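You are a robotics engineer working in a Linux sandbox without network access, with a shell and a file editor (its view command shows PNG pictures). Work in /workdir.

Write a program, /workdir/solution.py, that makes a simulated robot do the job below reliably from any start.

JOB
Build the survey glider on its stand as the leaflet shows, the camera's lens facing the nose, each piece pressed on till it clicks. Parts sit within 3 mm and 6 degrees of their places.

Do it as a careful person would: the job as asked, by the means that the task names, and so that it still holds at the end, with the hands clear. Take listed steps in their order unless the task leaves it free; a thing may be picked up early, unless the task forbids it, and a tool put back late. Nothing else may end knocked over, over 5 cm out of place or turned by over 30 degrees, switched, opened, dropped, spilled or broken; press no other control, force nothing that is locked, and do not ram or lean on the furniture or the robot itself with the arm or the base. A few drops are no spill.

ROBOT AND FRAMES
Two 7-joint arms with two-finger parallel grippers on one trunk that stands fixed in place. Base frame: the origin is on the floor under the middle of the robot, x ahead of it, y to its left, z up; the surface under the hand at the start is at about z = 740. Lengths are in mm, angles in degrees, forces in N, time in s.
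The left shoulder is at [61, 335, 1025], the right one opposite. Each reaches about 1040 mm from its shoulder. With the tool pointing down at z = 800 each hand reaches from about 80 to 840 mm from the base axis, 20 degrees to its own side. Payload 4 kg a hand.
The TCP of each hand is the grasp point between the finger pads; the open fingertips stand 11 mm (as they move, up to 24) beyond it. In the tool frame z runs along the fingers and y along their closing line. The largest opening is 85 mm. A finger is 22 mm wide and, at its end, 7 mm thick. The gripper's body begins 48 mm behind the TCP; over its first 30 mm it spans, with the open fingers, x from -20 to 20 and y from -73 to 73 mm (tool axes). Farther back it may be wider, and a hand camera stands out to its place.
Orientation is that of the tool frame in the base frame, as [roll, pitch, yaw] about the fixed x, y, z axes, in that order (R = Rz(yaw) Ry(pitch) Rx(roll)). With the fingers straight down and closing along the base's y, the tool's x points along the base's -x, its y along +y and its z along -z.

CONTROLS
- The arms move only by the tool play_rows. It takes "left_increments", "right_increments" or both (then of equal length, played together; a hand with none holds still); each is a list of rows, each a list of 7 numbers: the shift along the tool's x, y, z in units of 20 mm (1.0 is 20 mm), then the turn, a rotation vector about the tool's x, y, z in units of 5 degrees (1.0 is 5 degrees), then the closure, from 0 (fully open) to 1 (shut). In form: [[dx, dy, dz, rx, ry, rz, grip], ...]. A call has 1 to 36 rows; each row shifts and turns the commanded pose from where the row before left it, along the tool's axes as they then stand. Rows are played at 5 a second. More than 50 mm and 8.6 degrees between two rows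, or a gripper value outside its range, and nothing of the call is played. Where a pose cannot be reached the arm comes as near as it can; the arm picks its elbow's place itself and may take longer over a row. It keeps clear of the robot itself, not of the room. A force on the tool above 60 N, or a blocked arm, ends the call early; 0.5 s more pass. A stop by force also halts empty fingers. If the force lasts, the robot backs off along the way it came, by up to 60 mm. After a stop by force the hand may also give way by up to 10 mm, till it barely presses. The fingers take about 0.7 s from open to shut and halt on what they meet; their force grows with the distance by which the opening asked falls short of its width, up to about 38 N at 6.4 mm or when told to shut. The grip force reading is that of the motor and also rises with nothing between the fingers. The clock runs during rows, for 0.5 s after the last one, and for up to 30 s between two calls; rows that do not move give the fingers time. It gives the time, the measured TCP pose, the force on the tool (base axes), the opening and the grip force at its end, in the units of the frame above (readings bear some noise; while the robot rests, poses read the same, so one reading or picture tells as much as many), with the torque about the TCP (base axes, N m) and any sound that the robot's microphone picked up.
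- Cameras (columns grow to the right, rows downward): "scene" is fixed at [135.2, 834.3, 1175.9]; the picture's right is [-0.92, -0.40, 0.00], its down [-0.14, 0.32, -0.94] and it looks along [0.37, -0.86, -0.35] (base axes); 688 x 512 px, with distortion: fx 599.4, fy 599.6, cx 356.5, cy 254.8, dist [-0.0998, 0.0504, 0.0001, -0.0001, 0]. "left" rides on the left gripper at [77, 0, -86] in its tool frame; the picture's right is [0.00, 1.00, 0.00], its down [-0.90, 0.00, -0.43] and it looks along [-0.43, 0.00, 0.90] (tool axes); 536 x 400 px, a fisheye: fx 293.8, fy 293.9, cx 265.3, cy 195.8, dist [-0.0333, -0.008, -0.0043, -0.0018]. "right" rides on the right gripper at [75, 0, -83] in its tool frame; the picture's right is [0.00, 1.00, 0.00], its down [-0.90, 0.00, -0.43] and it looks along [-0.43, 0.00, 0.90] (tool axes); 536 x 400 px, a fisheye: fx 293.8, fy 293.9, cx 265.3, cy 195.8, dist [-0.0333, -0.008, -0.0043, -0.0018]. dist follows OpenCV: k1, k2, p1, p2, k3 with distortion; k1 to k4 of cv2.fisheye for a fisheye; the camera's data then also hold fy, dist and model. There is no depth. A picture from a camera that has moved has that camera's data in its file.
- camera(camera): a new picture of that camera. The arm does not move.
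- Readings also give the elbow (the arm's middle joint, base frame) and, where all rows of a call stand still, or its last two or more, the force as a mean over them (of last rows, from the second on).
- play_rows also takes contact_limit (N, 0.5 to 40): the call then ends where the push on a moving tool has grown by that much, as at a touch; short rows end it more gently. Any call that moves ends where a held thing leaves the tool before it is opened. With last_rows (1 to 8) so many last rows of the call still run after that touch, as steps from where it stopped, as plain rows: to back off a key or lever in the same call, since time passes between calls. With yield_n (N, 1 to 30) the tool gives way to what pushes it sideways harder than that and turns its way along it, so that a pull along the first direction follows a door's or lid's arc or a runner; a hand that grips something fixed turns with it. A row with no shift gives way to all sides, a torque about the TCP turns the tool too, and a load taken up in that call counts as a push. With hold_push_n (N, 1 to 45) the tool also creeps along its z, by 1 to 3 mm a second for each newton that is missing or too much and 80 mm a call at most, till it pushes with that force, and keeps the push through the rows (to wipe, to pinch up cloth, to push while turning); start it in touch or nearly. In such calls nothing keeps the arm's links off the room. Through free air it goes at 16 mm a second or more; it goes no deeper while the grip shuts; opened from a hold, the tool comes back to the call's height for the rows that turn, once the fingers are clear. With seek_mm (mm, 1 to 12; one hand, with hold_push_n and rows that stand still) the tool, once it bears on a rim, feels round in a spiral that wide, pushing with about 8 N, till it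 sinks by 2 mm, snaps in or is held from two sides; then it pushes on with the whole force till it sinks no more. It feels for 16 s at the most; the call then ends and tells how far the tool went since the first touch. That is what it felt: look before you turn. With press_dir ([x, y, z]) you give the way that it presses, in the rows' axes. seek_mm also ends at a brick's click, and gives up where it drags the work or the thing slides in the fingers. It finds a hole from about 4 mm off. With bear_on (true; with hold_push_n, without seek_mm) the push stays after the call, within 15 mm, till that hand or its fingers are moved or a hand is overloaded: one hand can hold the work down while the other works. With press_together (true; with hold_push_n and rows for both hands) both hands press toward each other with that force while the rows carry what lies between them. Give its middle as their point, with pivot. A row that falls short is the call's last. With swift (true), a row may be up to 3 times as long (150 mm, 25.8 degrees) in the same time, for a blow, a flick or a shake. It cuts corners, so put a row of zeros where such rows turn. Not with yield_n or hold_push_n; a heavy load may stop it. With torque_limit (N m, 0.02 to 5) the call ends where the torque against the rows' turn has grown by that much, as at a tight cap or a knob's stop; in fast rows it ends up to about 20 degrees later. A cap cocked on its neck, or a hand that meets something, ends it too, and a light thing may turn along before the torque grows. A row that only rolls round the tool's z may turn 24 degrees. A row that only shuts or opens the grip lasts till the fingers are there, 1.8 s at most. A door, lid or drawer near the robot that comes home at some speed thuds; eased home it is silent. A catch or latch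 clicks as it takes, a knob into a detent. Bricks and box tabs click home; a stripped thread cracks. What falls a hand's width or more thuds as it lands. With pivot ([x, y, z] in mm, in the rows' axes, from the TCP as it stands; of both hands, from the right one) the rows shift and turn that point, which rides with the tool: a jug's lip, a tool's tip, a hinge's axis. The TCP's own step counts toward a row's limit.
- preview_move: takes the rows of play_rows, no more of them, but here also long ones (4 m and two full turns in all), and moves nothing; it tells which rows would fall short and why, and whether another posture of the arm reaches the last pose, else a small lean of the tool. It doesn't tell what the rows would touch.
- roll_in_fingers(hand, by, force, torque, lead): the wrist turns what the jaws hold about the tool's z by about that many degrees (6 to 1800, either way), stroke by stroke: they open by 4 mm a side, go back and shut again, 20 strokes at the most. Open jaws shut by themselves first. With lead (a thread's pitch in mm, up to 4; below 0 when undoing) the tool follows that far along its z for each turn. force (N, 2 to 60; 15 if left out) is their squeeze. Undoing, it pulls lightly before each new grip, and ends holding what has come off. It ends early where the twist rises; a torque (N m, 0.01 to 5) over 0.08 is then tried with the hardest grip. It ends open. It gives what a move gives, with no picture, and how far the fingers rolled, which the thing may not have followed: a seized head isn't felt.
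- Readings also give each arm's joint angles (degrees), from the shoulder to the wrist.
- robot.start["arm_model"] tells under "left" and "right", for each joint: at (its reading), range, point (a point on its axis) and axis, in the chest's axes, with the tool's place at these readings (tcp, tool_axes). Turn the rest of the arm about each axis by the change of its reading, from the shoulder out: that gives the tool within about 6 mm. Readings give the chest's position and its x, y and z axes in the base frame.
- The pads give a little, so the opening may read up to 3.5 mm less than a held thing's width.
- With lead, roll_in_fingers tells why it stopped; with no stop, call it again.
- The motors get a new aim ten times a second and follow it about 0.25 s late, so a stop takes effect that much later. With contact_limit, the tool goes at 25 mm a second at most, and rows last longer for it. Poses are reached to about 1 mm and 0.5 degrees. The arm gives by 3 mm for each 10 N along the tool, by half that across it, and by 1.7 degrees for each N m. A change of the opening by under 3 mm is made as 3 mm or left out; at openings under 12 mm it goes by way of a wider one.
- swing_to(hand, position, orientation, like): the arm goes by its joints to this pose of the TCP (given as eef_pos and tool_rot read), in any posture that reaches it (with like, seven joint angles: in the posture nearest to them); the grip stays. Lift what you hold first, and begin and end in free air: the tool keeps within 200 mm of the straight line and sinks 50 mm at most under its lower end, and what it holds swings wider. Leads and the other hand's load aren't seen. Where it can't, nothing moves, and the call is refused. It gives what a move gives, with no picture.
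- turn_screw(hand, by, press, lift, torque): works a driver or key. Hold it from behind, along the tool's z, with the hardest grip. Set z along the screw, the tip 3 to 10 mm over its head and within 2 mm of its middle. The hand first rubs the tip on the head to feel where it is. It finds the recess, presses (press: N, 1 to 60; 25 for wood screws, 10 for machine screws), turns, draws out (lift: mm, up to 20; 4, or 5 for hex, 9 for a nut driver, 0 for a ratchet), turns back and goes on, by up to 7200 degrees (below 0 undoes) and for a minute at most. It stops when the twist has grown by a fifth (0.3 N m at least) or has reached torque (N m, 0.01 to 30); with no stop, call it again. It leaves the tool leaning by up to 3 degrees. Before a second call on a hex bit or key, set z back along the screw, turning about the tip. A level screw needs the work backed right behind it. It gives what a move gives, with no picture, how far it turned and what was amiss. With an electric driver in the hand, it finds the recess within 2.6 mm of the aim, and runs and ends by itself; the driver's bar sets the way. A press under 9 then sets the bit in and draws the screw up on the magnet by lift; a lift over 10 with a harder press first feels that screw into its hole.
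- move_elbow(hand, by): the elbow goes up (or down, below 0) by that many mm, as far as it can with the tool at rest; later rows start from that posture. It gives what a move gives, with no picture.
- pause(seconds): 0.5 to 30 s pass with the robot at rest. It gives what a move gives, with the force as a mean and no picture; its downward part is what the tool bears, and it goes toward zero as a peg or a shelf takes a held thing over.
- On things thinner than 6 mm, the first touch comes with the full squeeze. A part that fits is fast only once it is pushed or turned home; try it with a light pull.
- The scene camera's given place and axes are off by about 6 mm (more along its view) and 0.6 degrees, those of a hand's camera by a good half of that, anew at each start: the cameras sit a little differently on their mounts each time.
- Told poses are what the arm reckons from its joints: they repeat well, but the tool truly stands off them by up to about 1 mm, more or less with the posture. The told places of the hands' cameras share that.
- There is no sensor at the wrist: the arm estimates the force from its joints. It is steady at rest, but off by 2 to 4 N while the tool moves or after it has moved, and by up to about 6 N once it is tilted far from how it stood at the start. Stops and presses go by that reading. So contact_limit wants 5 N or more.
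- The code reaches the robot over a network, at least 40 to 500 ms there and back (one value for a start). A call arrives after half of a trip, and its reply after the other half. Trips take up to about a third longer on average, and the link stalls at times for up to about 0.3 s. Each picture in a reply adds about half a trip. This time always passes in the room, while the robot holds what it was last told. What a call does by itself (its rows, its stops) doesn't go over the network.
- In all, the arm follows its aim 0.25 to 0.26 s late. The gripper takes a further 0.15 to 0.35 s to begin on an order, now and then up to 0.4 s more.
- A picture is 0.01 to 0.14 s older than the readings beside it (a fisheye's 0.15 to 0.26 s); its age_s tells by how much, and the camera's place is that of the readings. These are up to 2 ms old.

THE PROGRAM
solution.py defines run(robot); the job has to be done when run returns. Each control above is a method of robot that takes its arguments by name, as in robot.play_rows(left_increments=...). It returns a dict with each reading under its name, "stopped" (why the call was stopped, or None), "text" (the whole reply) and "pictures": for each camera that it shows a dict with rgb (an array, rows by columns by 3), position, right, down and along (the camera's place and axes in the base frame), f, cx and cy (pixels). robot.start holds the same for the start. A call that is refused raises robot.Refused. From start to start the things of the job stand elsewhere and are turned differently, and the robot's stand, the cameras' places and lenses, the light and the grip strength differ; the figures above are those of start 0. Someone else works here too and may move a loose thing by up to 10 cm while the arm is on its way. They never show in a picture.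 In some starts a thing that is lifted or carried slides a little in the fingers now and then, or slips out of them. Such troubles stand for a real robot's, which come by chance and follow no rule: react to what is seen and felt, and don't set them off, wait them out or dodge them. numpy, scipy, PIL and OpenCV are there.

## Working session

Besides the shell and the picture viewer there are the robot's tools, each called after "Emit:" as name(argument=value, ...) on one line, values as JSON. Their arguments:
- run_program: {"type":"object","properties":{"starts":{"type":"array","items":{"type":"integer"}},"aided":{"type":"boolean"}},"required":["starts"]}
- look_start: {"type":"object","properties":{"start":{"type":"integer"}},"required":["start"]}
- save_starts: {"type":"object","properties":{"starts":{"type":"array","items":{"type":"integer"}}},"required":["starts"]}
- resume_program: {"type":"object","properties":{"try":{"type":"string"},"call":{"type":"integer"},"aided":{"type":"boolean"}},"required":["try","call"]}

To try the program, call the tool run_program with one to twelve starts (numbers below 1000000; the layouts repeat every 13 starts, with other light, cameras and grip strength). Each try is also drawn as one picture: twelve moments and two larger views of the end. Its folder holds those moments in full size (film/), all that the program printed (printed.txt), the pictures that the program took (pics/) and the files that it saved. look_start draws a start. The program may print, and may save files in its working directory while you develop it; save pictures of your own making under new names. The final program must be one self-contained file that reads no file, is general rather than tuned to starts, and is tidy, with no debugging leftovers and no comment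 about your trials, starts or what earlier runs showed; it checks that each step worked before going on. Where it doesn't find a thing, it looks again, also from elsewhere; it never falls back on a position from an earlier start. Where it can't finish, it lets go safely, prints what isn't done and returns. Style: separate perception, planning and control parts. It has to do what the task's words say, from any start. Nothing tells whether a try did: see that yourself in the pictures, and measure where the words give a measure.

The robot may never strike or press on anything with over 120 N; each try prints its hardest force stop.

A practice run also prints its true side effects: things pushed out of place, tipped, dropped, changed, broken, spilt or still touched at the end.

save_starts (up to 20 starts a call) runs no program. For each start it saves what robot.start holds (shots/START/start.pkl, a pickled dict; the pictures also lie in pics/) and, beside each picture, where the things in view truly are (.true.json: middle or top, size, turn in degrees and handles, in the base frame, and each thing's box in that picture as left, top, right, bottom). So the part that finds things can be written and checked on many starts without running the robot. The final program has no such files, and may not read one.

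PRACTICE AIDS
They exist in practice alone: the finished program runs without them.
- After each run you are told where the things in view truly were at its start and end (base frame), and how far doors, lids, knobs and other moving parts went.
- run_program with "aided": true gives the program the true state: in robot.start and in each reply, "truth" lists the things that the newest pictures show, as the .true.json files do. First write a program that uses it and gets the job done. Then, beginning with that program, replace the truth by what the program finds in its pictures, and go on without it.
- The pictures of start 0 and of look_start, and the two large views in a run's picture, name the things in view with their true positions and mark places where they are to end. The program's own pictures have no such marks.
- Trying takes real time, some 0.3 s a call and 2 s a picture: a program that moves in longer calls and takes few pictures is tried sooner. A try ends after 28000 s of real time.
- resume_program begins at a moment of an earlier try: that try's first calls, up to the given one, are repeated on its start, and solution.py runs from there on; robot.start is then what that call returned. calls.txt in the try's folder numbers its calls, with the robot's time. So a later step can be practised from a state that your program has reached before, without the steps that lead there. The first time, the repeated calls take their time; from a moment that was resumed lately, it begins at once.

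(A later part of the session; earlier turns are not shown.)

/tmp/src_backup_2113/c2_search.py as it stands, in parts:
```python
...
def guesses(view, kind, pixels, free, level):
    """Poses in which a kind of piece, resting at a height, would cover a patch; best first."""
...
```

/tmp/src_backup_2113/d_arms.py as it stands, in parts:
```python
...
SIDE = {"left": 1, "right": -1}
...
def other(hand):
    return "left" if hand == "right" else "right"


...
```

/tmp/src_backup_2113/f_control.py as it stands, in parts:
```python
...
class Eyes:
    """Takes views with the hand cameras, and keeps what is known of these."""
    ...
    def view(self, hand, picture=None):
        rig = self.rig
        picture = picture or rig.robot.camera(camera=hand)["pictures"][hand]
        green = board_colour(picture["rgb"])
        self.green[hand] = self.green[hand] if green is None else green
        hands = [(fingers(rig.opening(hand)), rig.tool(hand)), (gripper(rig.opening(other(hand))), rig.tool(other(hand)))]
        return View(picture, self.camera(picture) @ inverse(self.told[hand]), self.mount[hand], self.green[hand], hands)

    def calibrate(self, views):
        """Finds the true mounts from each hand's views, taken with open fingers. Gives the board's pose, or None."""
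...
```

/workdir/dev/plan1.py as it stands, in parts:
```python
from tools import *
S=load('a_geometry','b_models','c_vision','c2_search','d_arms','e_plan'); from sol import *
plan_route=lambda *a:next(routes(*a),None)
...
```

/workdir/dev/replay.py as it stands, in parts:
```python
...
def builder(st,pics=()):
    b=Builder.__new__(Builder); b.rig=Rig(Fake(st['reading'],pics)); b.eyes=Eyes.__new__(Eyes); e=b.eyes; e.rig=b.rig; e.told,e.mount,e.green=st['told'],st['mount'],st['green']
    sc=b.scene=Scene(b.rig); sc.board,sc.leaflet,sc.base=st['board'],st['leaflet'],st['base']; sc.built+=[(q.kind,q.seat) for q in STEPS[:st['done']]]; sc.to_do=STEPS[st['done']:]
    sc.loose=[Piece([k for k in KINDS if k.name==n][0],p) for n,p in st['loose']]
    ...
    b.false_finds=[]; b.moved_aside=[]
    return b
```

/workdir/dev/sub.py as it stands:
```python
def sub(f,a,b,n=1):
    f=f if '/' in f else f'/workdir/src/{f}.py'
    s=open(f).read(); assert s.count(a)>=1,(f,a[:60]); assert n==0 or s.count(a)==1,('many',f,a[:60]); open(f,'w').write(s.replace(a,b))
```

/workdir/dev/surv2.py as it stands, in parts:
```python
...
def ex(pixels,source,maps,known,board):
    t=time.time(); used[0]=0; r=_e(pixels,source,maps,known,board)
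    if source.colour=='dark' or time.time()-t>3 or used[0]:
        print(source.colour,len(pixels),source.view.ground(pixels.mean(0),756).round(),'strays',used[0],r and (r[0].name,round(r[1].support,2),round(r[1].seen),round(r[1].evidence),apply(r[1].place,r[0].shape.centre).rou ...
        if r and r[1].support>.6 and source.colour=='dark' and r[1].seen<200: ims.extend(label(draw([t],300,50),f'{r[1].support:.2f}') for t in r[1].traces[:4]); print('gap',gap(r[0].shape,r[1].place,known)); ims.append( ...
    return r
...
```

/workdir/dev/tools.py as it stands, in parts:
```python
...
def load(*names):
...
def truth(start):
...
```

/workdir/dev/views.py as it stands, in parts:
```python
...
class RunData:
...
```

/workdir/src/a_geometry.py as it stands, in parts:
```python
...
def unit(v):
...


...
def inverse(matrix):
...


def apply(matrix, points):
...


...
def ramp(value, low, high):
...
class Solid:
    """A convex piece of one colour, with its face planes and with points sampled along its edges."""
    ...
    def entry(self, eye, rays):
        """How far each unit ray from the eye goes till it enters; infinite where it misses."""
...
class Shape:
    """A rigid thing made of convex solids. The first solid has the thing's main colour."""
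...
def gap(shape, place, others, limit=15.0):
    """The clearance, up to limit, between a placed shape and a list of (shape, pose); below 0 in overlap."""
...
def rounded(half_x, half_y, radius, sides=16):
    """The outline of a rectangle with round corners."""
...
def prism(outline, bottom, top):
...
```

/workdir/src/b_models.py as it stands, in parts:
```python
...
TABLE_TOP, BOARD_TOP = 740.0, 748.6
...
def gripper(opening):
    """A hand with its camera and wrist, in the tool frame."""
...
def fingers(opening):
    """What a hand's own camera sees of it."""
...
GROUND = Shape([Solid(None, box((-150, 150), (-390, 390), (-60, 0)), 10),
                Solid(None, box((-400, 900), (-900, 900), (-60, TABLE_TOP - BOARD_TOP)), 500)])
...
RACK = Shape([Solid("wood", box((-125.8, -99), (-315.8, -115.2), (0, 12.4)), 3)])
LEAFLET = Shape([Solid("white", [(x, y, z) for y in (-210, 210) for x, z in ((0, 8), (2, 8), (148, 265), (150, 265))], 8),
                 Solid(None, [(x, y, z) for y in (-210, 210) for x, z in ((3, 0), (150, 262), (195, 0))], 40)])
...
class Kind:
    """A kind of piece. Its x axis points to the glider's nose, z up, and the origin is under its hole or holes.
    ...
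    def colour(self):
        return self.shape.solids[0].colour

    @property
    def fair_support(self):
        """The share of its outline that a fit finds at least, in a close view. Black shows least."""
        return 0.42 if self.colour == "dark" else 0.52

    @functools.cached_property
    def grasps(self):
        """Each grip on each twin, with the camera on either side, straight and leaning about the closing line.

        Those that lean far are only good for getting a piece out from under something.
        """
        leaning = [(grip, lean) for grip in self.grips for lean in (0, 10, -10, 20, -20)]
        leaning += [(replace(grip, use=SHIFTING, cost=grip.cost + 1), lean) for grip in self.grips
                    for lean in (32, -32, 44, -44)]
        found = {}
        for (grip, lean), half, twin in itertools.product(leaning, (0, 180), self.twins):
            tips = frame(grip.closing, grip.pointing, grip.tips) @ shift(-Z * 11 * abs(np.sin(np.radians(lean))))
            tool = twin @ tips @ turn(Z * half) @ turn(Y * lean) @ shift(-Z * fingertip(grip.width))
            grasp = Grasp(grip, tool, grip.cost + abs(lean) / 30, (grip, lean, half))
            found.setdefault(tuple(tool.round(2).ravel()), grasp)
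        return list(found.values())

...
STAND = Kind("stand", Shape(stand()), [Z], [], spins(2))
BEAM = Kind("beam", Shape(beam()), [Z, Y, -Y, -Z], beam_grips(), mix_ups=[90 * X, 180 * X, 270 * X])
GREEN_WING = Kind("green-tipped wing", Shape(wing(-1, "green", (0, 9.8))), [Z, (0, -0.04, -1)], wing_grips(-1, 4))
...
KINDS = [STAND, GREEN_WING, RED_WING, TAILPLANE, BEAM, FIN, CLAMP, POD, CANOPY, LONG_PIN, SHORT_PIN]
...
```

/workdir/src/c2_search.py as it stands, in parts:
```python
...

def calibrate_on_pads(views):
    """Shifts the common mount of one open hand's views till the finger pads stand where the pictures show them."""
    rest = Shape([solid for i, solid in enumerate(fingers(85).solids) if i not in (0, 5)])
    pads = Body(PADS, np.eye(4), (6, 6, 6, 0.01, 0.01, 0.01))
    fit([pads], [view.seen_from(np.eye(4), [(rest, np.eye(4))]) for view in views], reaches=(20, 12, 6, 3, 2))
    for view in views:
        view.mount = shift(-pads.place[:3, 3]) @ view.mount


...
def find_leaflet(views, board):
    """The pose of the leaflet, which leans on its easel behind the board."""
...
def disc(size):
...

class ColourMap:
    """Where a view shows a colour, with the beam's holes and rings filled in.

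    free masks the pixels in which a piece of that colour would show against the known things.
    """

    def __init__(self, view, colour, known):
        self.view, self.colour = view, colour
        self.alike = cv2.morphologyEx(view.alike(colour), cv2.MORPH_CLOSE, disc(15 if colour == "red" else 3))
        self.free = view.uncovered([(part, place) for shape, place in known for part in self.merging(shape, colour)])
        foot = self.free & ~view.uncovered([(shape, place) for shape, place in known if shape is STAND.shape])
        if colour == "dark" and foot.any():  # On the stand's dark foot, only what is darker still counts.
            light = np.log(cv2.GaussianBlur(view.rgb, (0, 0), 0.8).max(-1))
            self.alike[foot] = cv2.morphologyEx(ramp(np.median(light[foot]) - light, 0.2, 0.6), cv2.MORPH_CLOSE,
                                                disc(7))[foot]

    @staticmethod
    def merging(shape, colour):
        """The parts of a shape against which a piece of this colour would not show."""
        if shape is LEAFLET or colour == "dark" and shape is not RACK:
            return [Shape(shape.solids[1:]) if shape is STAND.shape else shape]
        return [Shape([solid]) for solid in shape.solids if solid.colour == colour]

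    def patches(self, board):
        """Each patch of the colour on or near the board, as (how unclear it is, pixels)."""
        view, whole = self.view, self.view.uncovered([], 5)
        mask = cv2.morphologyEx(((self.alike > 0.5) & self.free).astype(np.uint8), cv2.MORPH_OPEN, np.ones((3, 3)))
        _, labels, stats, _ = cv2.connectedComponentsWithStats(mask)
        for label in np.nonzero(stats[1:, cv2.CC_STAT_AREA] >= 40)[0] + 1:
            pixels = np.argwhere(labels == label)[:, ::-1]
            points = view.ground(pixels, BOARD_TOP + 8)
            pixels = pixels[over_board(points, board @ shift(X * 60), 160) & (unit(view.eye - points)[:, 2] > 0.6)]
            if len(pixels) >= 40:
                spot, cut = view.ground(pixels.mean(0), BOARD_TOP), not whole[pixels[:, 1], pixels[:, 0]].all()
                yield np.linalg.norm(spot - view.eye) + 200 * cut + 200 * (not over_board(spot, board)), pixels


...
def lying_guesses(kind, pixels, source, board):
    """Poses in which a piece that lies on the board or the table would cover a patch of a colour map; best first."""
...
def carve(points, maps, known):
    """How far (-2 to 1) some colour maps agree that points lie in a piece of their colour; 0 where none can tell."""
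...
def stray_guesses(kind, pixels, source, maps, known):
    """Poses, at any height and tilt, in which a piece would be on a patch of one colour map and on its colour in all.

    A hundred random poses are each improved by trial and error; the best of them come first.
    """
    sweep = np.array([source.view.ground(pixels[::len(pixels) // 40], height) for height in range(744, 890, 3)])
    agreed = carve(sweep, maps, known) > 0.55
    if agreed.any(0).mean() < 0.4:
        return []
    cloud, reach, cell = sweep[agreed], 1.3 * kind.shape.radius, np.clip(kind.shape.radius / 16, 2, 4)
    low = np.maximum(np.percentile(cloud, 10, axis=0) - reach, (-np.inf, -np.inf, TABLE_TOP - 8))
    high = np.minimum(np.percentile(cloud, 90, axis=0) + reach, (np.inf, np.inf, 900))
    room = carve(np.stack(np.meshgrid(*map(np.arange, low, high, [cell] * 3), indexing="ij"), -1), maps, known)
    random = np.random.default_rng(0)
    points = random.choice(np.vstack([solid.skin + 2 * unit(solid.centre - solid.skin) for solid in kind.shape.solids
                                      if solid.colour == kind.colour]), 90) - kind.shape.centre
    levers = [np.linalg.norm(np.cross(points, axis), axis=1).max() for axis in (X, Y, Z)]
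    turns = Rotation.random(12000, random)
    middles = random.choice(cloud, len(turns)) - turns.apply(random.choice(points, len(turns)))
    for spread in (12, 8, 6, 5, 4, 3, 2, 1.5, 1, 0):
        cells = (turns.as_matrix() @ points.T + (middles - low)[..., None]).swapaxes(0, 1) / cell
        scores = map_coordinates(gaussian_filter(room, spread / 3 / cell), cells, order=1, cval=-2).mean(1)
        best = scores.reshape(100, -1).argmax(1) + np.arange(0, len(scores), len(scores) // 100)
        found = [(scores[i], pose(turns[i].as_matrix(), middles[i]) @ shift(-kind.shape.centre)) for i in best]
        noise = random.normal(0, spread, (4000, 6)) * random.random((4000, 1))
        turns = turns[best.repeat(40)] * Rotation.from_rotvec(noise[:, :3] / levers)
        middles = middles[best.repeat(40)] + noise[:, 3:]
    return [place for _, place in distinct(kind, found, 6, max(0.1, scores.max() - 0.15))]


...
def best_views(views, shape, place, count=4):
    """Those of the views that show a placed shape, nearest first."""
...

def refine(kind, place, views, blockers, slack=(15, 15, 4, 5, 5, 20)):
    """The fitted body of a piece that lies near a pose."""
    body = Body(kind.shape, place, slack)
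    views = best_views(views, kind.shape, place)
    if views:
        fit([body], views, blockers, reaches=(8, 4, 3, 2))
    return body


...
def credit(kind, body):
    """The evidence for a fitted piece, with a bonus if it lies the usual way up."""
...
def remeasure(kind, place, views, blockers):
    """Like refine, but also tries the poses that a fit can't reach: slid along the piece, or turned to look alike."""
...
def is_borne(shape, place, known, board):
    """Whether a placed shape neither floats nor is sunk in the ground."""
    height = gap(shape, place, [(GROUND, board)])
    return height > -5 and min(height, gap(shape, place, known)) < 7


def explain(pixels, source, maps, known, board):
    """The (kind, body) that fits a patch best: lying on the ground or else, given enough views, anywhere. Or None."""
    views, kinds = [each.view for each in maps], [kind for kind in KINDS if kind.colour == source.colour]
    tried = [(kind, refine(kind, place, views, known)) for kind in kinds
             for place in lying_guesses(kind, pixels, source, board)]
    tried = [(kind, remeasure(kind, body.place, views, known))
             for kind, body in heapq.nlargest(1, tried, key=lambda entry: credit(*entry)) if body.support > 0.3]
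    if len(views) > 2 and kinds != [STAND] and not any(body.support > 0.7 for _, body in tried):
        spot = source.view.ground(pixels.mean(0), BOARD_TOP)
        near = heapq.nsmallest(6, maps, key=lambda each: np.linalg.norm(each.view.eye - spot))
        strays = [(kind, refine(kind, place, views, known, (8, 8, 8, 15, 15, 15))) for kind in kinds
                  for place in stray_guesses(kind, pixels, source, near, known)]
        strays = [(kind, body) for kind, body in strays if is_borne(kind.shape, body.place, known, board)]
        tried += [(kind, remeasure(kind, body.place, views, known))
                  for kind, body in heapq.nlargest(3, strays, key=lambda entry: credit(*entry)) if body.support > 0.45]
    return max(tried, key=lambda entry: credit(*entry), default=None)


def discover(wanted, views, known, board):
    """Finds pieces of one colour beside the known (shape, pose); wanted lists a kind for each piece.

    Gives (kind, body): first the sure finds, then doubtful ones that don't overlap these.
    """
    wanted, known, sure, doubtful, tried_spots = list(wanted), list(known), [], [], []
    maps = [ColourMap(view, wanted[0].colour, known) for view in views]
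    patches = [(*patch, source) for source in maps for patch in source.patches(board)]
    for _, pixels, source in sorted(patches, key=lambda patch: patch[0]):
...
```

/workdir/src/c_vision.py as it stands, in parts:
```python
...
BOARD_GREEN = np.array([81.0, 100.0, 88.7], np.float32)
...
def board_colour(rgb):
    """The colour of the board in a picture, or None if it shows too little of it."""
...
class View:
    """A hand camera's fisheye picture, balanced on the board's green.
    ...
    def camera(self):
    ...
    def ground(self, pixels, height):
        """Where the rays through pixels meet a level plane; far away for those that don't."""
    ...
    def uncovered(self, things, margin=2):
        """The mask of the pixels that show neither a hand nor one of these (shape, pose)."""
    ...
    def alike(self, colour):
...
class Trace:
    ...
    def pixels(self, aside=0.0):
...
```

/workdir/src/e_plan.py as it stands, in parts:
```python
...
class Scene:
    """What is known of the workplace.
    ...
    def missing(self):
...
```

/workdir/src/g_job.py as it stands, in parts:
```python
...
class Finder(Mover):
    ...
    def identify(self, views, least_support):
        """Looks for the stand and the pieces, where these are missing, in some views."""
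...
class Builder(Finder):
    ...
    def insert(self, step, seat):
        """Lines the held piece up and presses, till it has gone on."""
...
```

View /workdir/v/a.png

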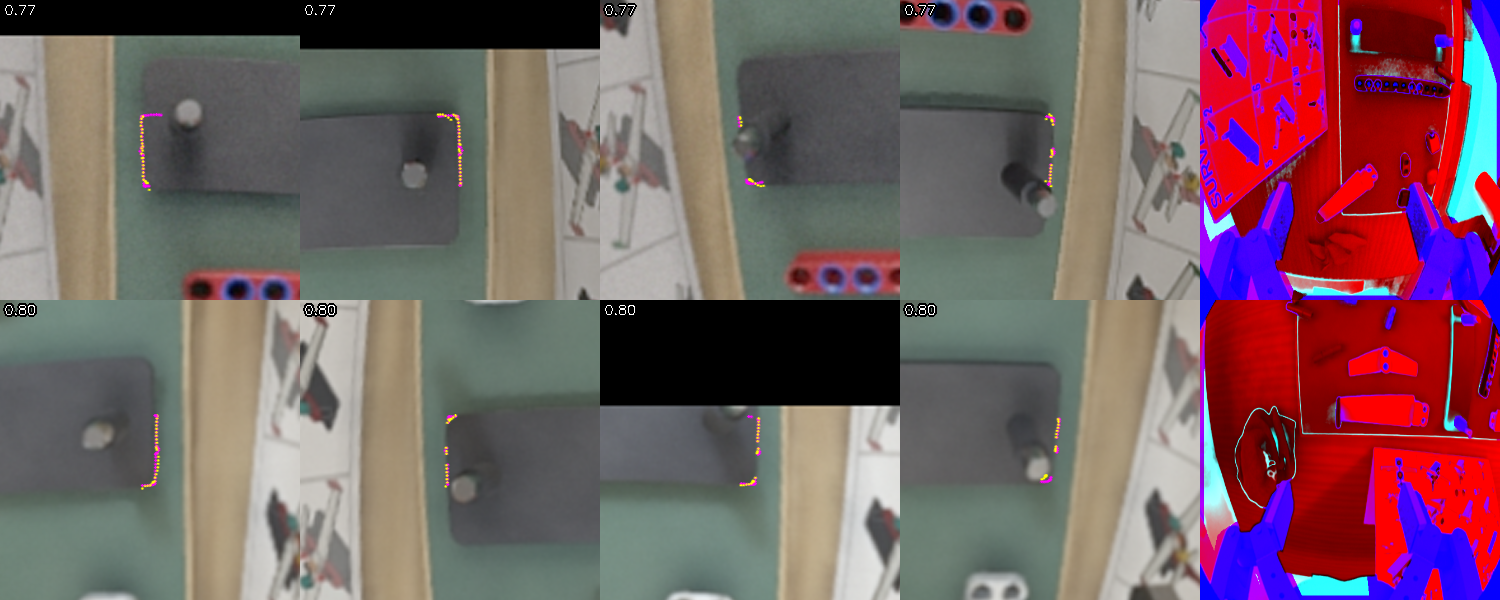

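```bash
cd /workdir; python3 - <<'EOF'
import sys; sys.path.insert(0,'dev')
from sub import sub
s=open('src/c2_search.py').read()
a=s.index('    def __init__(self, view, colour, known):'); b=s.index('    def patches(')
s=s[:a]+'''    def __init__(self, view, colour, known):
        self.view, self.colour = view, colour
        self.alike = cv2.morphologyEx(view.alike(colour), cv2.MORPH_CLOSE, disc(15 if colour == "red" else 3))
        merging = [(Shape([solid]), place) for shape, place in known for solid in shape.solids
                   if solid.colour == colour or shape is LEAFLET or colour == "dark" and shape is not RACK]
        self.free = view.uncovered(merging)
        if colour == "dark":
            self.add_foot([entry for entry in merging if entry[0].solids != FOOT.solids], foot_among(known, FOOT_TOP))

    def add_foot(self, over, foot):
        """On the stand's dark foot, where nothing lies over it, takes what is darker still for the colour."""
        bare = self.view.uncovered(over) & ~self.view.uncovered(foot, 0)
        if bare.any():
            light = np.log(cv2.GaussianBlur(self.view.rgb, (0, 0), 0.8).max(-1))
            darker = cv2.morphologyEx(ramp(np.median(light[bare]) - light, 0.2, 0.6), cv2.MORPH_CLOSE, disc(7))
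            self.alike, self.free = np.where(bare, darker, self.alike), self.free | bare

'''+s[b:]
s=s.replace('''class ColourMap:''','''def foot_among(known, part=FOOT):
    return [(part, place) for shape, place in known if shape is STAND.shape]


class ColourMap:''')
s=s.replace('''    """Whether a placed shape neither floats nor is sunk in the ground."""
    height = gap(shape, place, [(GROUND, board)])
    return height > -5 and min(height, gap(shape, place, known)) < 7
''','''    """Whether a placed shape neither floats nor is sunk in the ground or in the stand's foot."""
    height = gap(shape, place, [(GROUND, board)])
    return height > -7 and gap(shape, place, foot_among(known)) > -3.5 and min(height, gap(shape, place, known)) < 7
''')
a=s.index('def explain('); b=s.index('def discover(')
s=s[:a]+'''def explain(pixels, source, maps, known, board):
    """The (kind, body) that fits a patch best: lying on the ground or else, given enough views, anywhere. Or None."""
    def best_fits(guesses, slack, count, least):
        fits = [(kind, refine(kind, place, views, known, slack)) for kind in kinds for place in guesses(kind)]
        fits = [(kind, body) for kind, body in fits if is_borne(kind.shape, body.place, known, board)]
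        return [(kind, remeasure(kind, body.place, views, known))
                for kind, body in heapq.nlargest(count, fits, key=lambda entry: credit(*entry)) if body.support > least]

    views, kinds = [each.view for each in maps], [kind for kind in KINDS if kind.colour == source.colour]
    found = best_fits(lambda kind: lying_guesses(kind, pixels, source, board), LYING_SLACK, 1, 0.3)
    if len(views) > 2 and kinds != [STAND] and not any(body.support > 0.66 for _, body in found):
        spot = source.view.ground(pixels.mean(0), BOARD_TOP)
        near = heapq.nsmallest(6, maps, key=lambda each: np.linalg.norm(each.view.eye - spot))
        found += best_fits(lambda kind: stray_guesses(kind, pixels, source, near, known), STRAY_SLACK, 3, 0.45)
    return max(found, key=lambda entry: credit(*entry), default=None)


'''+s[b:]
s=s.replace("slack=(15, 15, 4, 5, 5, 20)","slack=LYING_SLACK")
s=s.replace('''def calibrate_on_pads(''','''LYING_SLACK, STRAY_SLACK = (15, 15, 4, 5, 5, 20), (8, 8, 8, 15, 15, 15)


def calibrate_on_pads(''',1)
open('src/c2_search.py','w').write(s)
sub('b_models','''BEAM = Kind(''','''FOOT, FOOT_TOP = Shape(STAND.shape.solids[:1]), Shape([Solid(None, prism(rounded(118, 33.5, 8), 9, 9.2), 6)])
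BEAM = Kind(''')
EOF
(OMP_NUM_THREADS=1 python3 dev/surv.py 020_start26 020_start28 020_start29 020_start30 020_start31 020_start33 022_start3 > /tmp/s1.txt 2>&1 & OMP_NUM_THREADS=1 python3 dev/surv.py 020_start34 020_start35 020_start36 021_start23 021_start38 021_start41 021_start27 > /tmp/s2.txt 2>&1; wait); cat /tmp/s1.txt /tmp/s2.txt | cut -c1-330
```

```text
020_start26 26s True  | gre 2 0.82 | red 1 0.89 | tai 2 0.88 m57 | bea 2 0.65 m179 | fin 2 0.87 | win 2 0.81 | cam 2 0.84 m66 | can 2 0.80 | lon 1 0.84 m9 | lon 1 0.85 m-0 | lon 2 0.70 m12 | lon 2 0.82 m6 | sho 3 0.78 | sho 2 0.70
020_start28 18s True  | gre 1 0.87 | red 2 0.89 | tai 1 0.86 m76 | bea 1 0.70 m154 | fin 1 0.83 | win 1 0.90 | cam 2 0.83 m51 | can 1 0.81 | lon 1 0.82 m0 | lon 4 0.80 m9 | lon 1 0.80 m6 | lon 1 0.72 m4 | sho 1 0.82 | sho 1 0.80
020_start29 19s True  | gre 3 0.85 | red 2 0.89 | tai 2 0.82 m24 | bea 1 0.75 m229 | fin 1 0.93 | win 2 0.77 | cam 2 0.91 m86 | can 1 0.77 | lon 1 0.67 m4 | lon 1 0.72 m4 | lon 2 0.82 m-2 | lon 1 0.63 m4 | sho 3 0.90 | sho 1 0.84
020_start30 18s True  | gre 2 0.87 | red 1 0.88 | tai 1 0.87 m62 | bea 2 0.68 m247 | fin 2 0.80 | win 2 0.80 | cam 1 0.81 m52 | can 2 0.85 | lon 2 0.76 m5 | lon 1 0.91 m9 | lon 1 0.84 m9 | lon 1 0.91 m10 | sho 2 0.83 | sho 2 0.91
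020_start31 84s True  | gre 0 0.89 | red 1 0.89 | tai 2 0.87 m30 | bea 1 0.75 m187 | fin 2 0.86 | win 1 0.95 | cam 1 0.86 m84 | can 1 0.79 | lon 1 0.90 m7 | lon 2 0.73 m3 | lon 2 0.77 UP[ 0. -0. -1.] m4 | lon 3 0.92 m4 | sho 1 0.93 | sho 71 0.60
020_start33 22s True  | gre 2 0.90 | red 2 0.90 | tai 2 0.85 m48 | bea 2 0.77 m172 | fin 2 0.92 | win 2 0.89 | cam 2 0.79 m68 | can 2 0.83 UP[ 0. -0.  1.] | lon 1 0.81 m6 | lon 2 0.75 m-2 | lon 1 0.76 m3 | lon 1 0.76 m7 | sho 1 0.92 | sho 1 0.75
022_start3 25s True  | gre 3 0.91 | red 2 0.92 | tai 1 0.80 m5 | bea 2 0.62 m167 | fin 2 0.96 | win 2 0.77 | cam 2 0.93 m102 | can 3 0.75 | lon 1 0.78 m10 | lon 2 0.72 m8 | lon 1 0.82 m5 | lon 2 0.71 m6 | sho 2 0.93 | sho 1 0.85
020_start34 20s True  | gre 1 0.90 | red 1 0.93 | tai 1 0.94 m62 | bea 0 0.76 m248 | fin 1 0.91 | win 1 0.90 | cam 1 0.90 m117 | can 1 0.85 | lon 0 0.79 m10 | lon 1 0.80 m4 | lon 1 0.81 m5 | lon 4 0.81 UP[0. 0. 1.] m21 | sho 1 0.84 | sho 2 0.89
020_start35 30s True  | gre 2 0.89 | red 1 0.87 | tai 1 0.87 m61 | bea 2 0.72 m136 | fin 1 0.87 | win 1 0.85 | cam 2 0.78 m80 | can 2 0.85 | lon 1 0.80 m7 | lon 2 0.82 m13 | lon 2 0.71 m5 | lon 2 0.73 m5 | sho 1 0.93 | sho 3 0.82
020_start36 28s True  | gre 2 0.88 | red 1 0.89 | tai 1 0.90 m50 | bea 0 0.68 m174 | fin 1 0.87 | win 2 0.84 | cam 2 0.79 m68 | can 3 0.80 | lon 1 0.77 m7 | lon 1 0.86 m3 | lon 4 0.71 m-4 | lon 1 0.73 m7 | sho 2 0.75 | sho 2 0.88
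021_start23 29s True  | gre 1 0.87 | red 2 0.91 | tai 1 0.92 m52 | bea 2 0.68 m150 | fin 1 0.81 | win 1 0.84 | cam 1 0.83 m89 | can 1 0.80 | lon 1 0.82 m10 | lon 2 0.92 m-2 | lon 3 0.81 m5 | lon 4 0.77 m1 | sho 2 0.82 | sho 3 0.91
021_start38 19s True  | gre 2 0.87 | red 1 0.91 | tai 1 0.90 m51 | bea 1 0.76 m149 | fin 2 0.90 | win 1 0.86 | cam 1 0.83 m49 | can 2 0.75 | lon 1 0.77 m4 | lon 2 0.73 m6 | lon 2 0.79 m12 | lon 2 0.84 m5 | sho 4 0.68 | sho 1 0.85
021_start41 30s True  | gre 1 0.85 | red 1 0.94 | tai 1 0.93 m73 | bea 2 0.80 m220 | fin 1 0.79 | win 2 0.88 | cam 2 0.86 m63 | can 1 0.89 | lon 1 0.86 m4 | lon 2 0.90 m7 | lon 1 0.84 m5 | lon 2 0.93 m5 | sho 1 0.89 | sho 2 0.71
021_start27 21s True  | gre 2 0.89 | red 2 0.89 | tai 1 0.89 m61 | bea 2 0.72 m143 | fin 2 0.93 | win 2 0.89 | cam 1 0.80 m114 | can 4 0.78 | lon 2 0.79 m11 | lon 1 0.84 m9 | lon 2 0.67 m8 | lon 3 0.80 m13 | sho 1 0.77 | sho 1 0.82
```

```bash
cd /workdir; sed -i "s/if r and r\[1\].support>.6 and source.colour=='dark' and r\[1\].seen<200/if r and r[1].support>.5 and source.colour=='dark'/" dev/surv2.py; python3 dev/surv2.py 020_start31 | grep -v None
```

```text
dark 303 [ 385. -223.  756.] strays 0 ('short pin', 0.93, 318, 184, array([ 385., -223.,  755.]), array([0., 1., 0.])) 0.1s
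gap 15.0
dark 43 [ 316. -271.  756.] strays 1 ('short pin', 0.61, 193, 50, array([ 313., -284.,  748.]), array([0.99, 0.12, 0.07])) 0.6s
gap 3.983290384142495
dark 186 [ 316. -222.  756.] strays 6 ('short pin', 0.6, 205, 52, array([ 313., -223.,  749.]), array([-0.84,  0.53, -0.06])) 1.3s
gap 3.690688514640513
dark 201 [ 316. -320.  756.] strays 6 ('short pin', 0.61, 183, 48, array([ 313., -295.,  749.]), array([ 0.99, -0.11, -0.  ])) 1.7s
gap 3.7947690409497596
dark 214 [ 336. -395.  756.] strays 6 ('short pin', 0.57, 119, 26, array([ 338., -389.,  759.]), array([-0.13, -0.92, -0.38])) 2.5s
gap 1.5357629320951105
dark 115 [ 345. -392.  756.] strays 5 ('short pin', 0.59, 113, 27, array([ 335., -391.,  753.]), array([-0.96, -0.12,  0.27])) 1.6s
gap 1.8293659306542622
dark 349 [389. 327. 756.] strays 6 ('short pin', 0.43, 213, 18, array([396., 331., 749.]), array([ 0.  ,  1.  , -0.01])) 1.0s
dark 339 [460. 341. 756.] strays 0 ('short pin', 0.42, 204, 14, array([396., 331., 749.]), array([-0.  ,  1.  , -0.01])) 0.4s
dark 153 [ 602. -513.  756.] strays 0 ('short pin', 0.39, 196, 7, array([ 660., -555.,  747.]), array([-0.,  1.,  0.])) 0.3s
dark 202 [ 639. -548.  756.] strays 0 ('short pin', 0.4, 194, 9, array([ 660., -556.,  747.]), array([-0.  ,  1.  , -0.01])) 0.4s
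dark 409 [ 316. -269.  756.] strays 6 ('short pin', 0.6, 203, 51, array([ 313., -222.,  749.]), array([-0.92,  0.39, -0.07])) 1.9s
gap 3.7363200591658057
dark 94 [ 683. -533.  756.] strays 6 ('short pin', 0.4, 194, 9, array([ 660., -556.,  747.]), array([-0.,  1.,  0.])) 1.2s
dark 894 [ 533. -451.  756.] strays 1 ('short pin', 0.46, 261, 29, array([ 594., -458.,  742.]), array([-0.,  1., -0.])) 1.3s
dark 103 [ 257. -353.  756.] strays 6 ('short pin', 0.31, 210, -8, array([ 257., -383.,  744.]), array([0.  , 1.  , 0.01])) 1.2s
020_start31 76s
```

View /workdir/v/a.png

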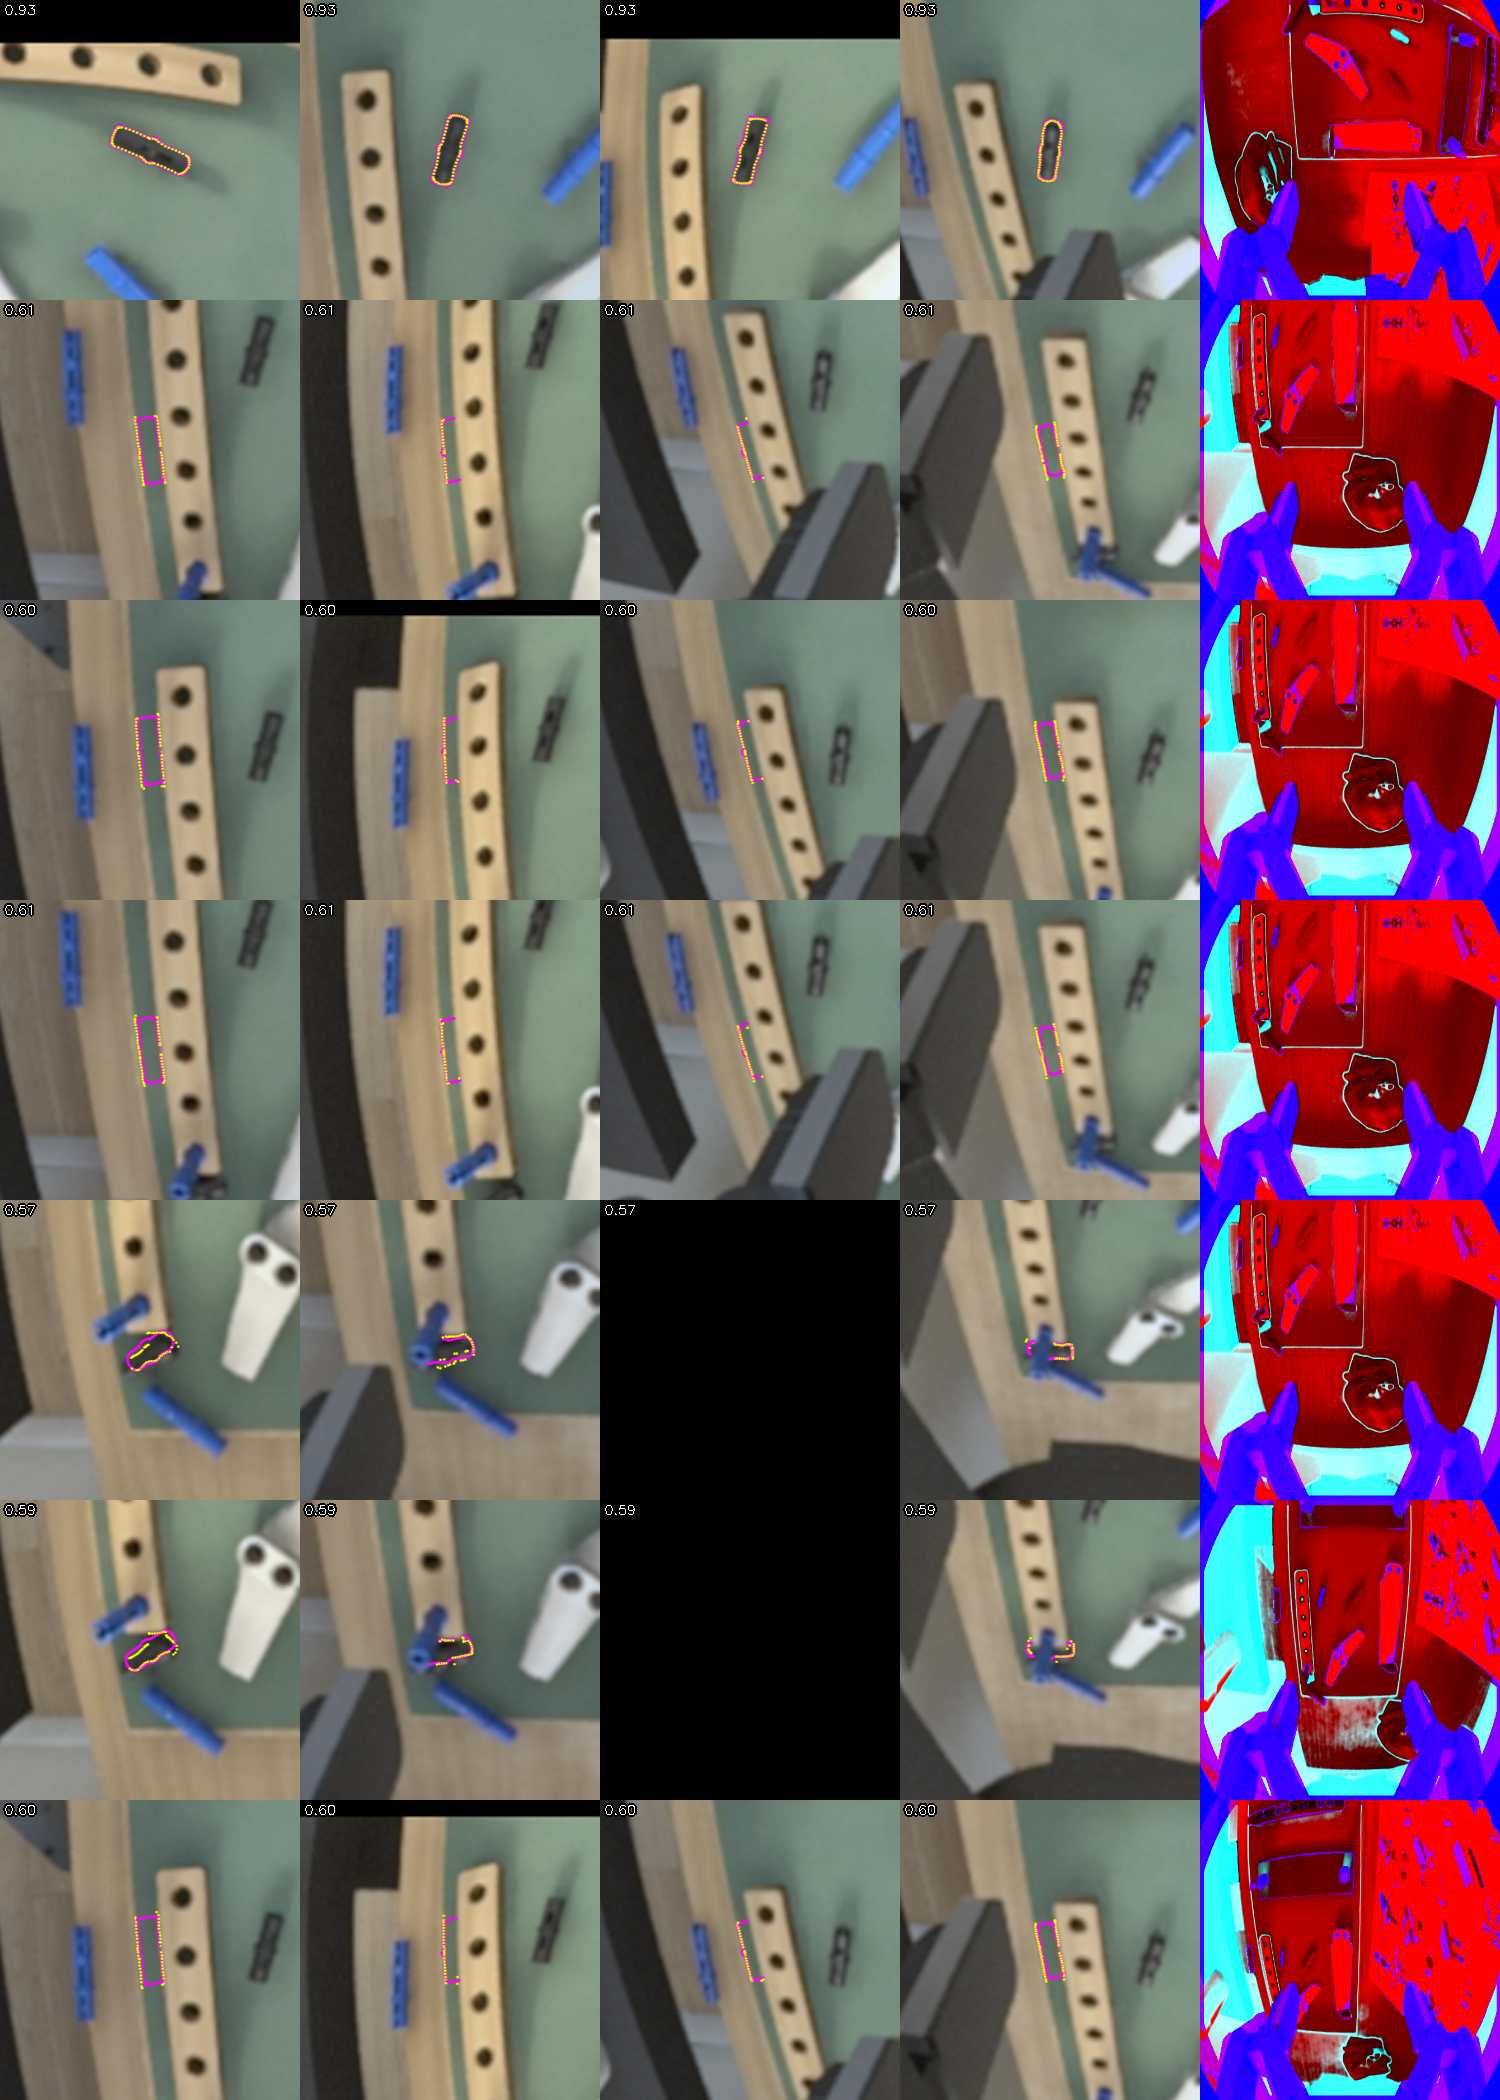

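```bash
cd /workdir; python3 - <<'EOF'
import sys; sys.path.insert(0,'dev')
from sub import sub
sub('c2_search','''    points = random.choice(np.vstack([solid.skin + 2 * unit(solid.centre - solid.skin) for solid in kind.shape.solids
                                      if solid.colour == kind.colour]), 90) - kind.shape.centre
''','''    points = kind.core - kind.shape.centre
''')
sub('b_models','''    @functools.cached_property
    def grasps(self):''','''    @functools.cached_property
    def core(self):
        """Some points just inside the parts that have its main colour."""
        points = np.vstack([solid.skin + 2 * unit(solid.centre - solid.skin) for solid in self.shape.solids
                            if solid.colour == self.colour])
        return np.random.default_rng(0).choice(points, 90)

    @functools.cached_property
    def grasps(self):''')
EOF
cat > dev/surv3.py <<'EOF'
from views import *
import sol
_e=sol.explain; OUT=[]
def ex(pixels,source,maps,known,board):
    r=_e(pixels,source,maps,known,board)
    if r and r[1].support>.42:
        k,b=r; c=apply(b.place,k.shape.centre); e=min([np.linalg.norm(c-t['centre']) for t in T if t['name']==k.name],default=999)
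        f=carve(apply(b.place,k.core)[None],maps,known).mean(); V=best_views([m.view for m in maps],k.shape,b.place); g=carve(apply(b.place,k.core)[None],[m for m in maps if m.view in V],known).mean()
        OUT.append(f"{k.name[:3]}{'' if e<15 else '!'} {b.support:.2f}/{f:.1f}/{g:.1f}")
    return r
sol.explain=ex
for run in sys.argv[1:]:
    R=RunData(run); st=int(R.d.split('start')[-1]); T=truth(st); t0=time.time(); OUT.clear()
    R.st={**R.st,'mount':dict(R.st['told']),'hold':None}; vs=[R.view(n) for n in sorted(R.pics)[:8]]
    P={h:json.load(open(f'{R.d}/pics/000_{h}.json')) for h in SIDE}; tools={h:Eyes.camera(P[h])@inverse(R.st['told'][h]) for h in SIDE}
    for h in SIDE:
        p=P[h]; p['rgb']=np.array(Image.open(f'{R.d}/pics/000_{h}.png').convert('RGB')); tool=tools[h]; g=board_colour(p['rgb'])
        v=View(p,tool,R.st['told'][h],BOARD_GREEN if g is None else g,[(fingers(85),tool),(gripper(85),tools[other(h)])]); v.hand=h; vs.insert(0,v)
    b=builder(R.st); sc=b.scene=Scene(b.rig); V={h:[v for v in vs if v.hand==h] for h in SIDE}
    sc.board=b.eyes.calibrate(V); sc.leaflet=find_leaflet(vs,sc.board); b.identify(V['left']+V['right'],.42); print(run,f'{time.time()-t0:.0f}s',[p.kind.name for p in sc.missing()],' '.join(dict.fromkeys(OUT)),flush=True)
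EOF
(OMP_NUM_THREADS=1 python3 dev/surv3.py 020_start26 020_start28 020_start29 020_start30 020_start31 020_start33 022_start3 > /tmp/s1.txt 2>&1 & OMP_NUM_THREADS=1 python3 dev/surv3.py 020_start34 020_start35 020_start36 021_start23 021_start38 021_start41 021_start27 > /tmp/s2.txt 2>&1; wait); cat /tmp/s1.txt /tmp/s2.txt | cut -c1-600
```

```text
020_start26 25s [] sta 0.71/0.8/0.8 red 0.89/0.8/0.8 tai 0.88/0.7/0.6 gre 0.82/0.8/0.8 bea 0.65/0.8/0.7 fin 0.87/0.8/0.8 win 0.81/0.7/0.6 cam 0.84/0.7/0.6 can 0.80/0.8/0.7 lon 0.84/0.8/0.8 lon 0.86/0.6/0.8 lon 0.70/0.8/0.7 lon 0.83/0.6/0.7 sho 0.78/0.6/0.6 sho 0.76/0.5/0.5
020_start28 18s [] sta 0.64/0.7/0.7 red 0.89/0.7/0.7 tai 0.86/0.6/0.6 gre 0.87/0.8/0.7 fin 0.83/0.9/0.8 bea 0.70/0.6/0.7 win 0.90/0.8/0.7 cam 0.83/0.8/0.7 can 0.81/0.8/0.7 lon 0.82/0.9/0.8 lon 0.80/0.7/0.8 lon 0.72/0.8/0.8 sho 0.82/0.7/0.7 sho 0.80/0.5/0.7
020_start29 21s [] sta 0.84/0.8/0.8 gre 0.85/0.7/0.6 red 0.89/0.7/0.7 tai 0.81/0.6/0.6 bea 0.75/0.8/0.8 fin 0.93/0.8/0.8 win 0.77/0.3/0.3 cam 0.91/0.8/0.8 can 0.76/0.8/0.8 lon 0.69/0.9/0.8 lon 0.72/0.7/0.7 lon 0.82/0.8/0.8 lon 0.64/0.7/0.7 sho 0.90/0.5/0.5 sho 0.84/0.6/0.6
020_start30 18s [] sta 0.65/0.8/0.8 gre 0.87/0.8/0.7 red 0.88/0.7/0.7 tai 0.87/0.7/0.7 bea 0.68/0.8/0.7 fin 0.80/0.8/0.8 win 0.81/0.7/0.6 cam 0.81/0.3/0.3 can 0.85/0.8/0.8 lon 0.77/0.8/0.8 lon 0.90/0.8/0.8 lon 0.84/0.8/0.8 lon 0.91/0.8/0.8 sho 0.83/0.6/0.5 sho 0.91/0.5/0.5
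020_start31 86s [] sta 0.82/0.8/0.7 red 0.89/0.8/0.7 tai 0.87/0.6/0.6 gre 0.89/0.6/0.6 bea 0.75/0.8/0.7 fin 0.85/0.8/0.8 win 0.95/0.8/0.8 cam 0.86/0.6/0.5 can 0.79/0.8/0.7 lon 0.90/0.9/0.8 lon 0.73/0.6/0.7 lon 0.76/0.4/0.4 lon 0.92/0.3/0.3 sho 0.93/0.6/0.5 sho! 0.61/-0.1/-0.1 sho 0.51/0.5/0.4 sho 0.60/0.5/0.5 sho! 0.43/-0.2/-0.3 sho! 0.60/-0.1/-0.1 sho! 0.50/0.0/0.1 sho! 0.46/-0.6/-0.7
020_start33 24s [] sta 0.82/0.8/0.7 red 0.90/0.7/0.7 gre 0.90/0.8/0.7 tai 0.86/0.6/0.5 bea 0.77/0.8/0.8 fin 0.92/0.8/0.8 win 0.88/0.7/0.6 cam 0.79/0.6/0.7 can 0.84/0.9/0.8 lon 0.81/0.9/0.8 lon 0.75/0.7/0.7 lon 0.77/0.8/0.8 lon 0.77/0.7/0.7 sho 0.92/0.8/0.7 sho 0.74/0.8/0.7
022_start3 24s [] sta 0.70/0.8/0.8 gre 0.91/0.7/0.7 red 0.92/0.7/0.7 tai 0.80/0.6/0.6 bea 0.66/0.7/0.7 fin 0.95/0.8/0.8 win 0.76/0.6/0.6 cam 0.93/0.7/0.8 can 0.75/0.7/0.7 lon 0.76/0.8/0.8 lon 0.72/0.7/0.7 lon 0.82/0.7/0.7 lon 0.71/0.6/0.7 sho 0.93/0.6/0.5 sho! 0.46/0.0/0.0 sho 0.85/0.7/0.7
020_start34 17s [] sta 0.64/0.8/0.8 red 0.93/0.8/0.7 tai 0.94/0.8/0.7 gre 0.90/0.8/0.7 bea 0.76/0.8/0.8 fin 0.89/0.8/0.8 win 0.90/0.7/0.7 cam 0.90/0.6/0.6 can 0.85/0.7/0.7 lon 0.79/0.8/0.8 lon 0.80/0.8/0.8 lon 0.82/0.9/0.8 lon 0.80/0.6/0.5 sho 0.83/0.7/0.7 sho 0.89/0.5/0.4
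020_start35 30s [] sta! 0.55/0.7/0.6 sta 0.71/0.8/0.8 gre 0.89/0.8/0.8 red 0.87/0.7/0.7 tai 0.87/0.6/0.6 bea 0.72/0.8/0.8 fin 0.86/0.8/0.8 win 0.85/0.7/0.7 cam 0.78/0.4/0.3 can 0.83/0.8/0.8 lon 0.79/0.6/0.7 lon 0.82/0.8/0.8 lon 0.71/0.6/0.7 lon 0.74/0.8/0.8 sho 0.93/0.8/0.7 sho 0.82/0.4/0.4
020_start36 31s [] sta 0.59/0.8/0.8 sta 0.59/0.8/0.7 sta 0.55/0.8/0.8 sta 0.56/0.8/0.8 sta! 0.43/-0.1/-0.0 sta 0.56/0.7/0.7 red 0.89/0.8/0.8 tai 0.90/0.7/0.7 gre 0.88/0.8/0.7 bea 0.69/0.7/0.7 fin 0.85/0.8/0.7 win 0.84/0.7/0.7 cam 0.80/0.6/0.5 can 0.80/0.8/0.7 lon 0.77/0.8/0.8 lon 0.86/0.7/0.7 lon 0.70/0.6/0.6 lon 0.72/0.5/0.5 sho 0.75/0.7/0.6 sho 0.88/0.7/0.7
021_start23 31s [] sta 0.60/0.8/0.7 sta 0.60/0.8/0.8 sta! 0.42/0.5/0.5 sta 0.42/0.6/0.6 red 0.91/0.8/0.8 tai 0.92/0.7/0.7 gre 0.87/0.7/0.7 bea 0.68/0.7/0.6 fin 0.80/0.7/0.6 win 0.85/0.5/0.6 cam 0.83/0.5/0.4 can 0.80/0.7/0.7 lon 0.82/0.8/0.8 lon 0.92/0.7/0.8 lon 0.76/0.7/0.7 lon 0.77/0.5/0.4 sho 0.81/0.7/0.7 sho! 0.45/0.2/0.3 sho 0.91/0.8/0.7
021_start38 17s [] sta 0.71/0.8/0.8 red 0.91/0.8/0.7 tai 0.90/0.7/0.7 gre 0.87/0.8/0.8 bea 0.76/0.8/0.7 fin 0.90/0.8/0.8 win 0.86/0.7/0.7 cam 0.83/0.6/0.6 can 0.74/0.7/0.7 lon 0.77/0.8/0.7 lon 0.73/0.7/0.8 lon 0.79/0.4/0.5 lon 0.85/0.7/0.6 sho 0.68/0.6/0.6 sho 0.85/0.6/0.6
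021_start41 29s [] sta 0.67/0.8/0.7 tai 0.93/0.6/0.7 red 0.94/0.8/0.8 gre 0.85/0.7/0.6 fin 0.78/0.7/0.6 bea 0.81/0.7/0.7 win 0.88/0.7/0.7 cam 0.86/0.6/0.6 can 0.89/0.8/0.8 lon 0.86/0.9/0.8 lon 0.89/0.8/0.8 lon 0.84/0.8/0.8 lon 0.93/0.8/0.8 sho 0.89/0.7/0.7 sho 0.71/0.8/0.8
021_start27 22s [] sta 0.73/0.8/0.8 gre 0.89/0.8/0.8 red 0.89/0.7/0.7 tai 0.89/0.6/0.7 bea 0.72/0.8/0.7 fin 0.93/0.8/0.8 win 0.89/0.7/0.6 cam 0.80/0.6/0.6 can 0.79/0.8/0.8 lon 0.80/0.9/0.8 lon 0.84/0.9/0.8 lon 0.67/0.7/0.8 lon 0.80/0.8/0.8 sho 0.77/0.6/0.6 sho 0.82/0.7/0.6
```

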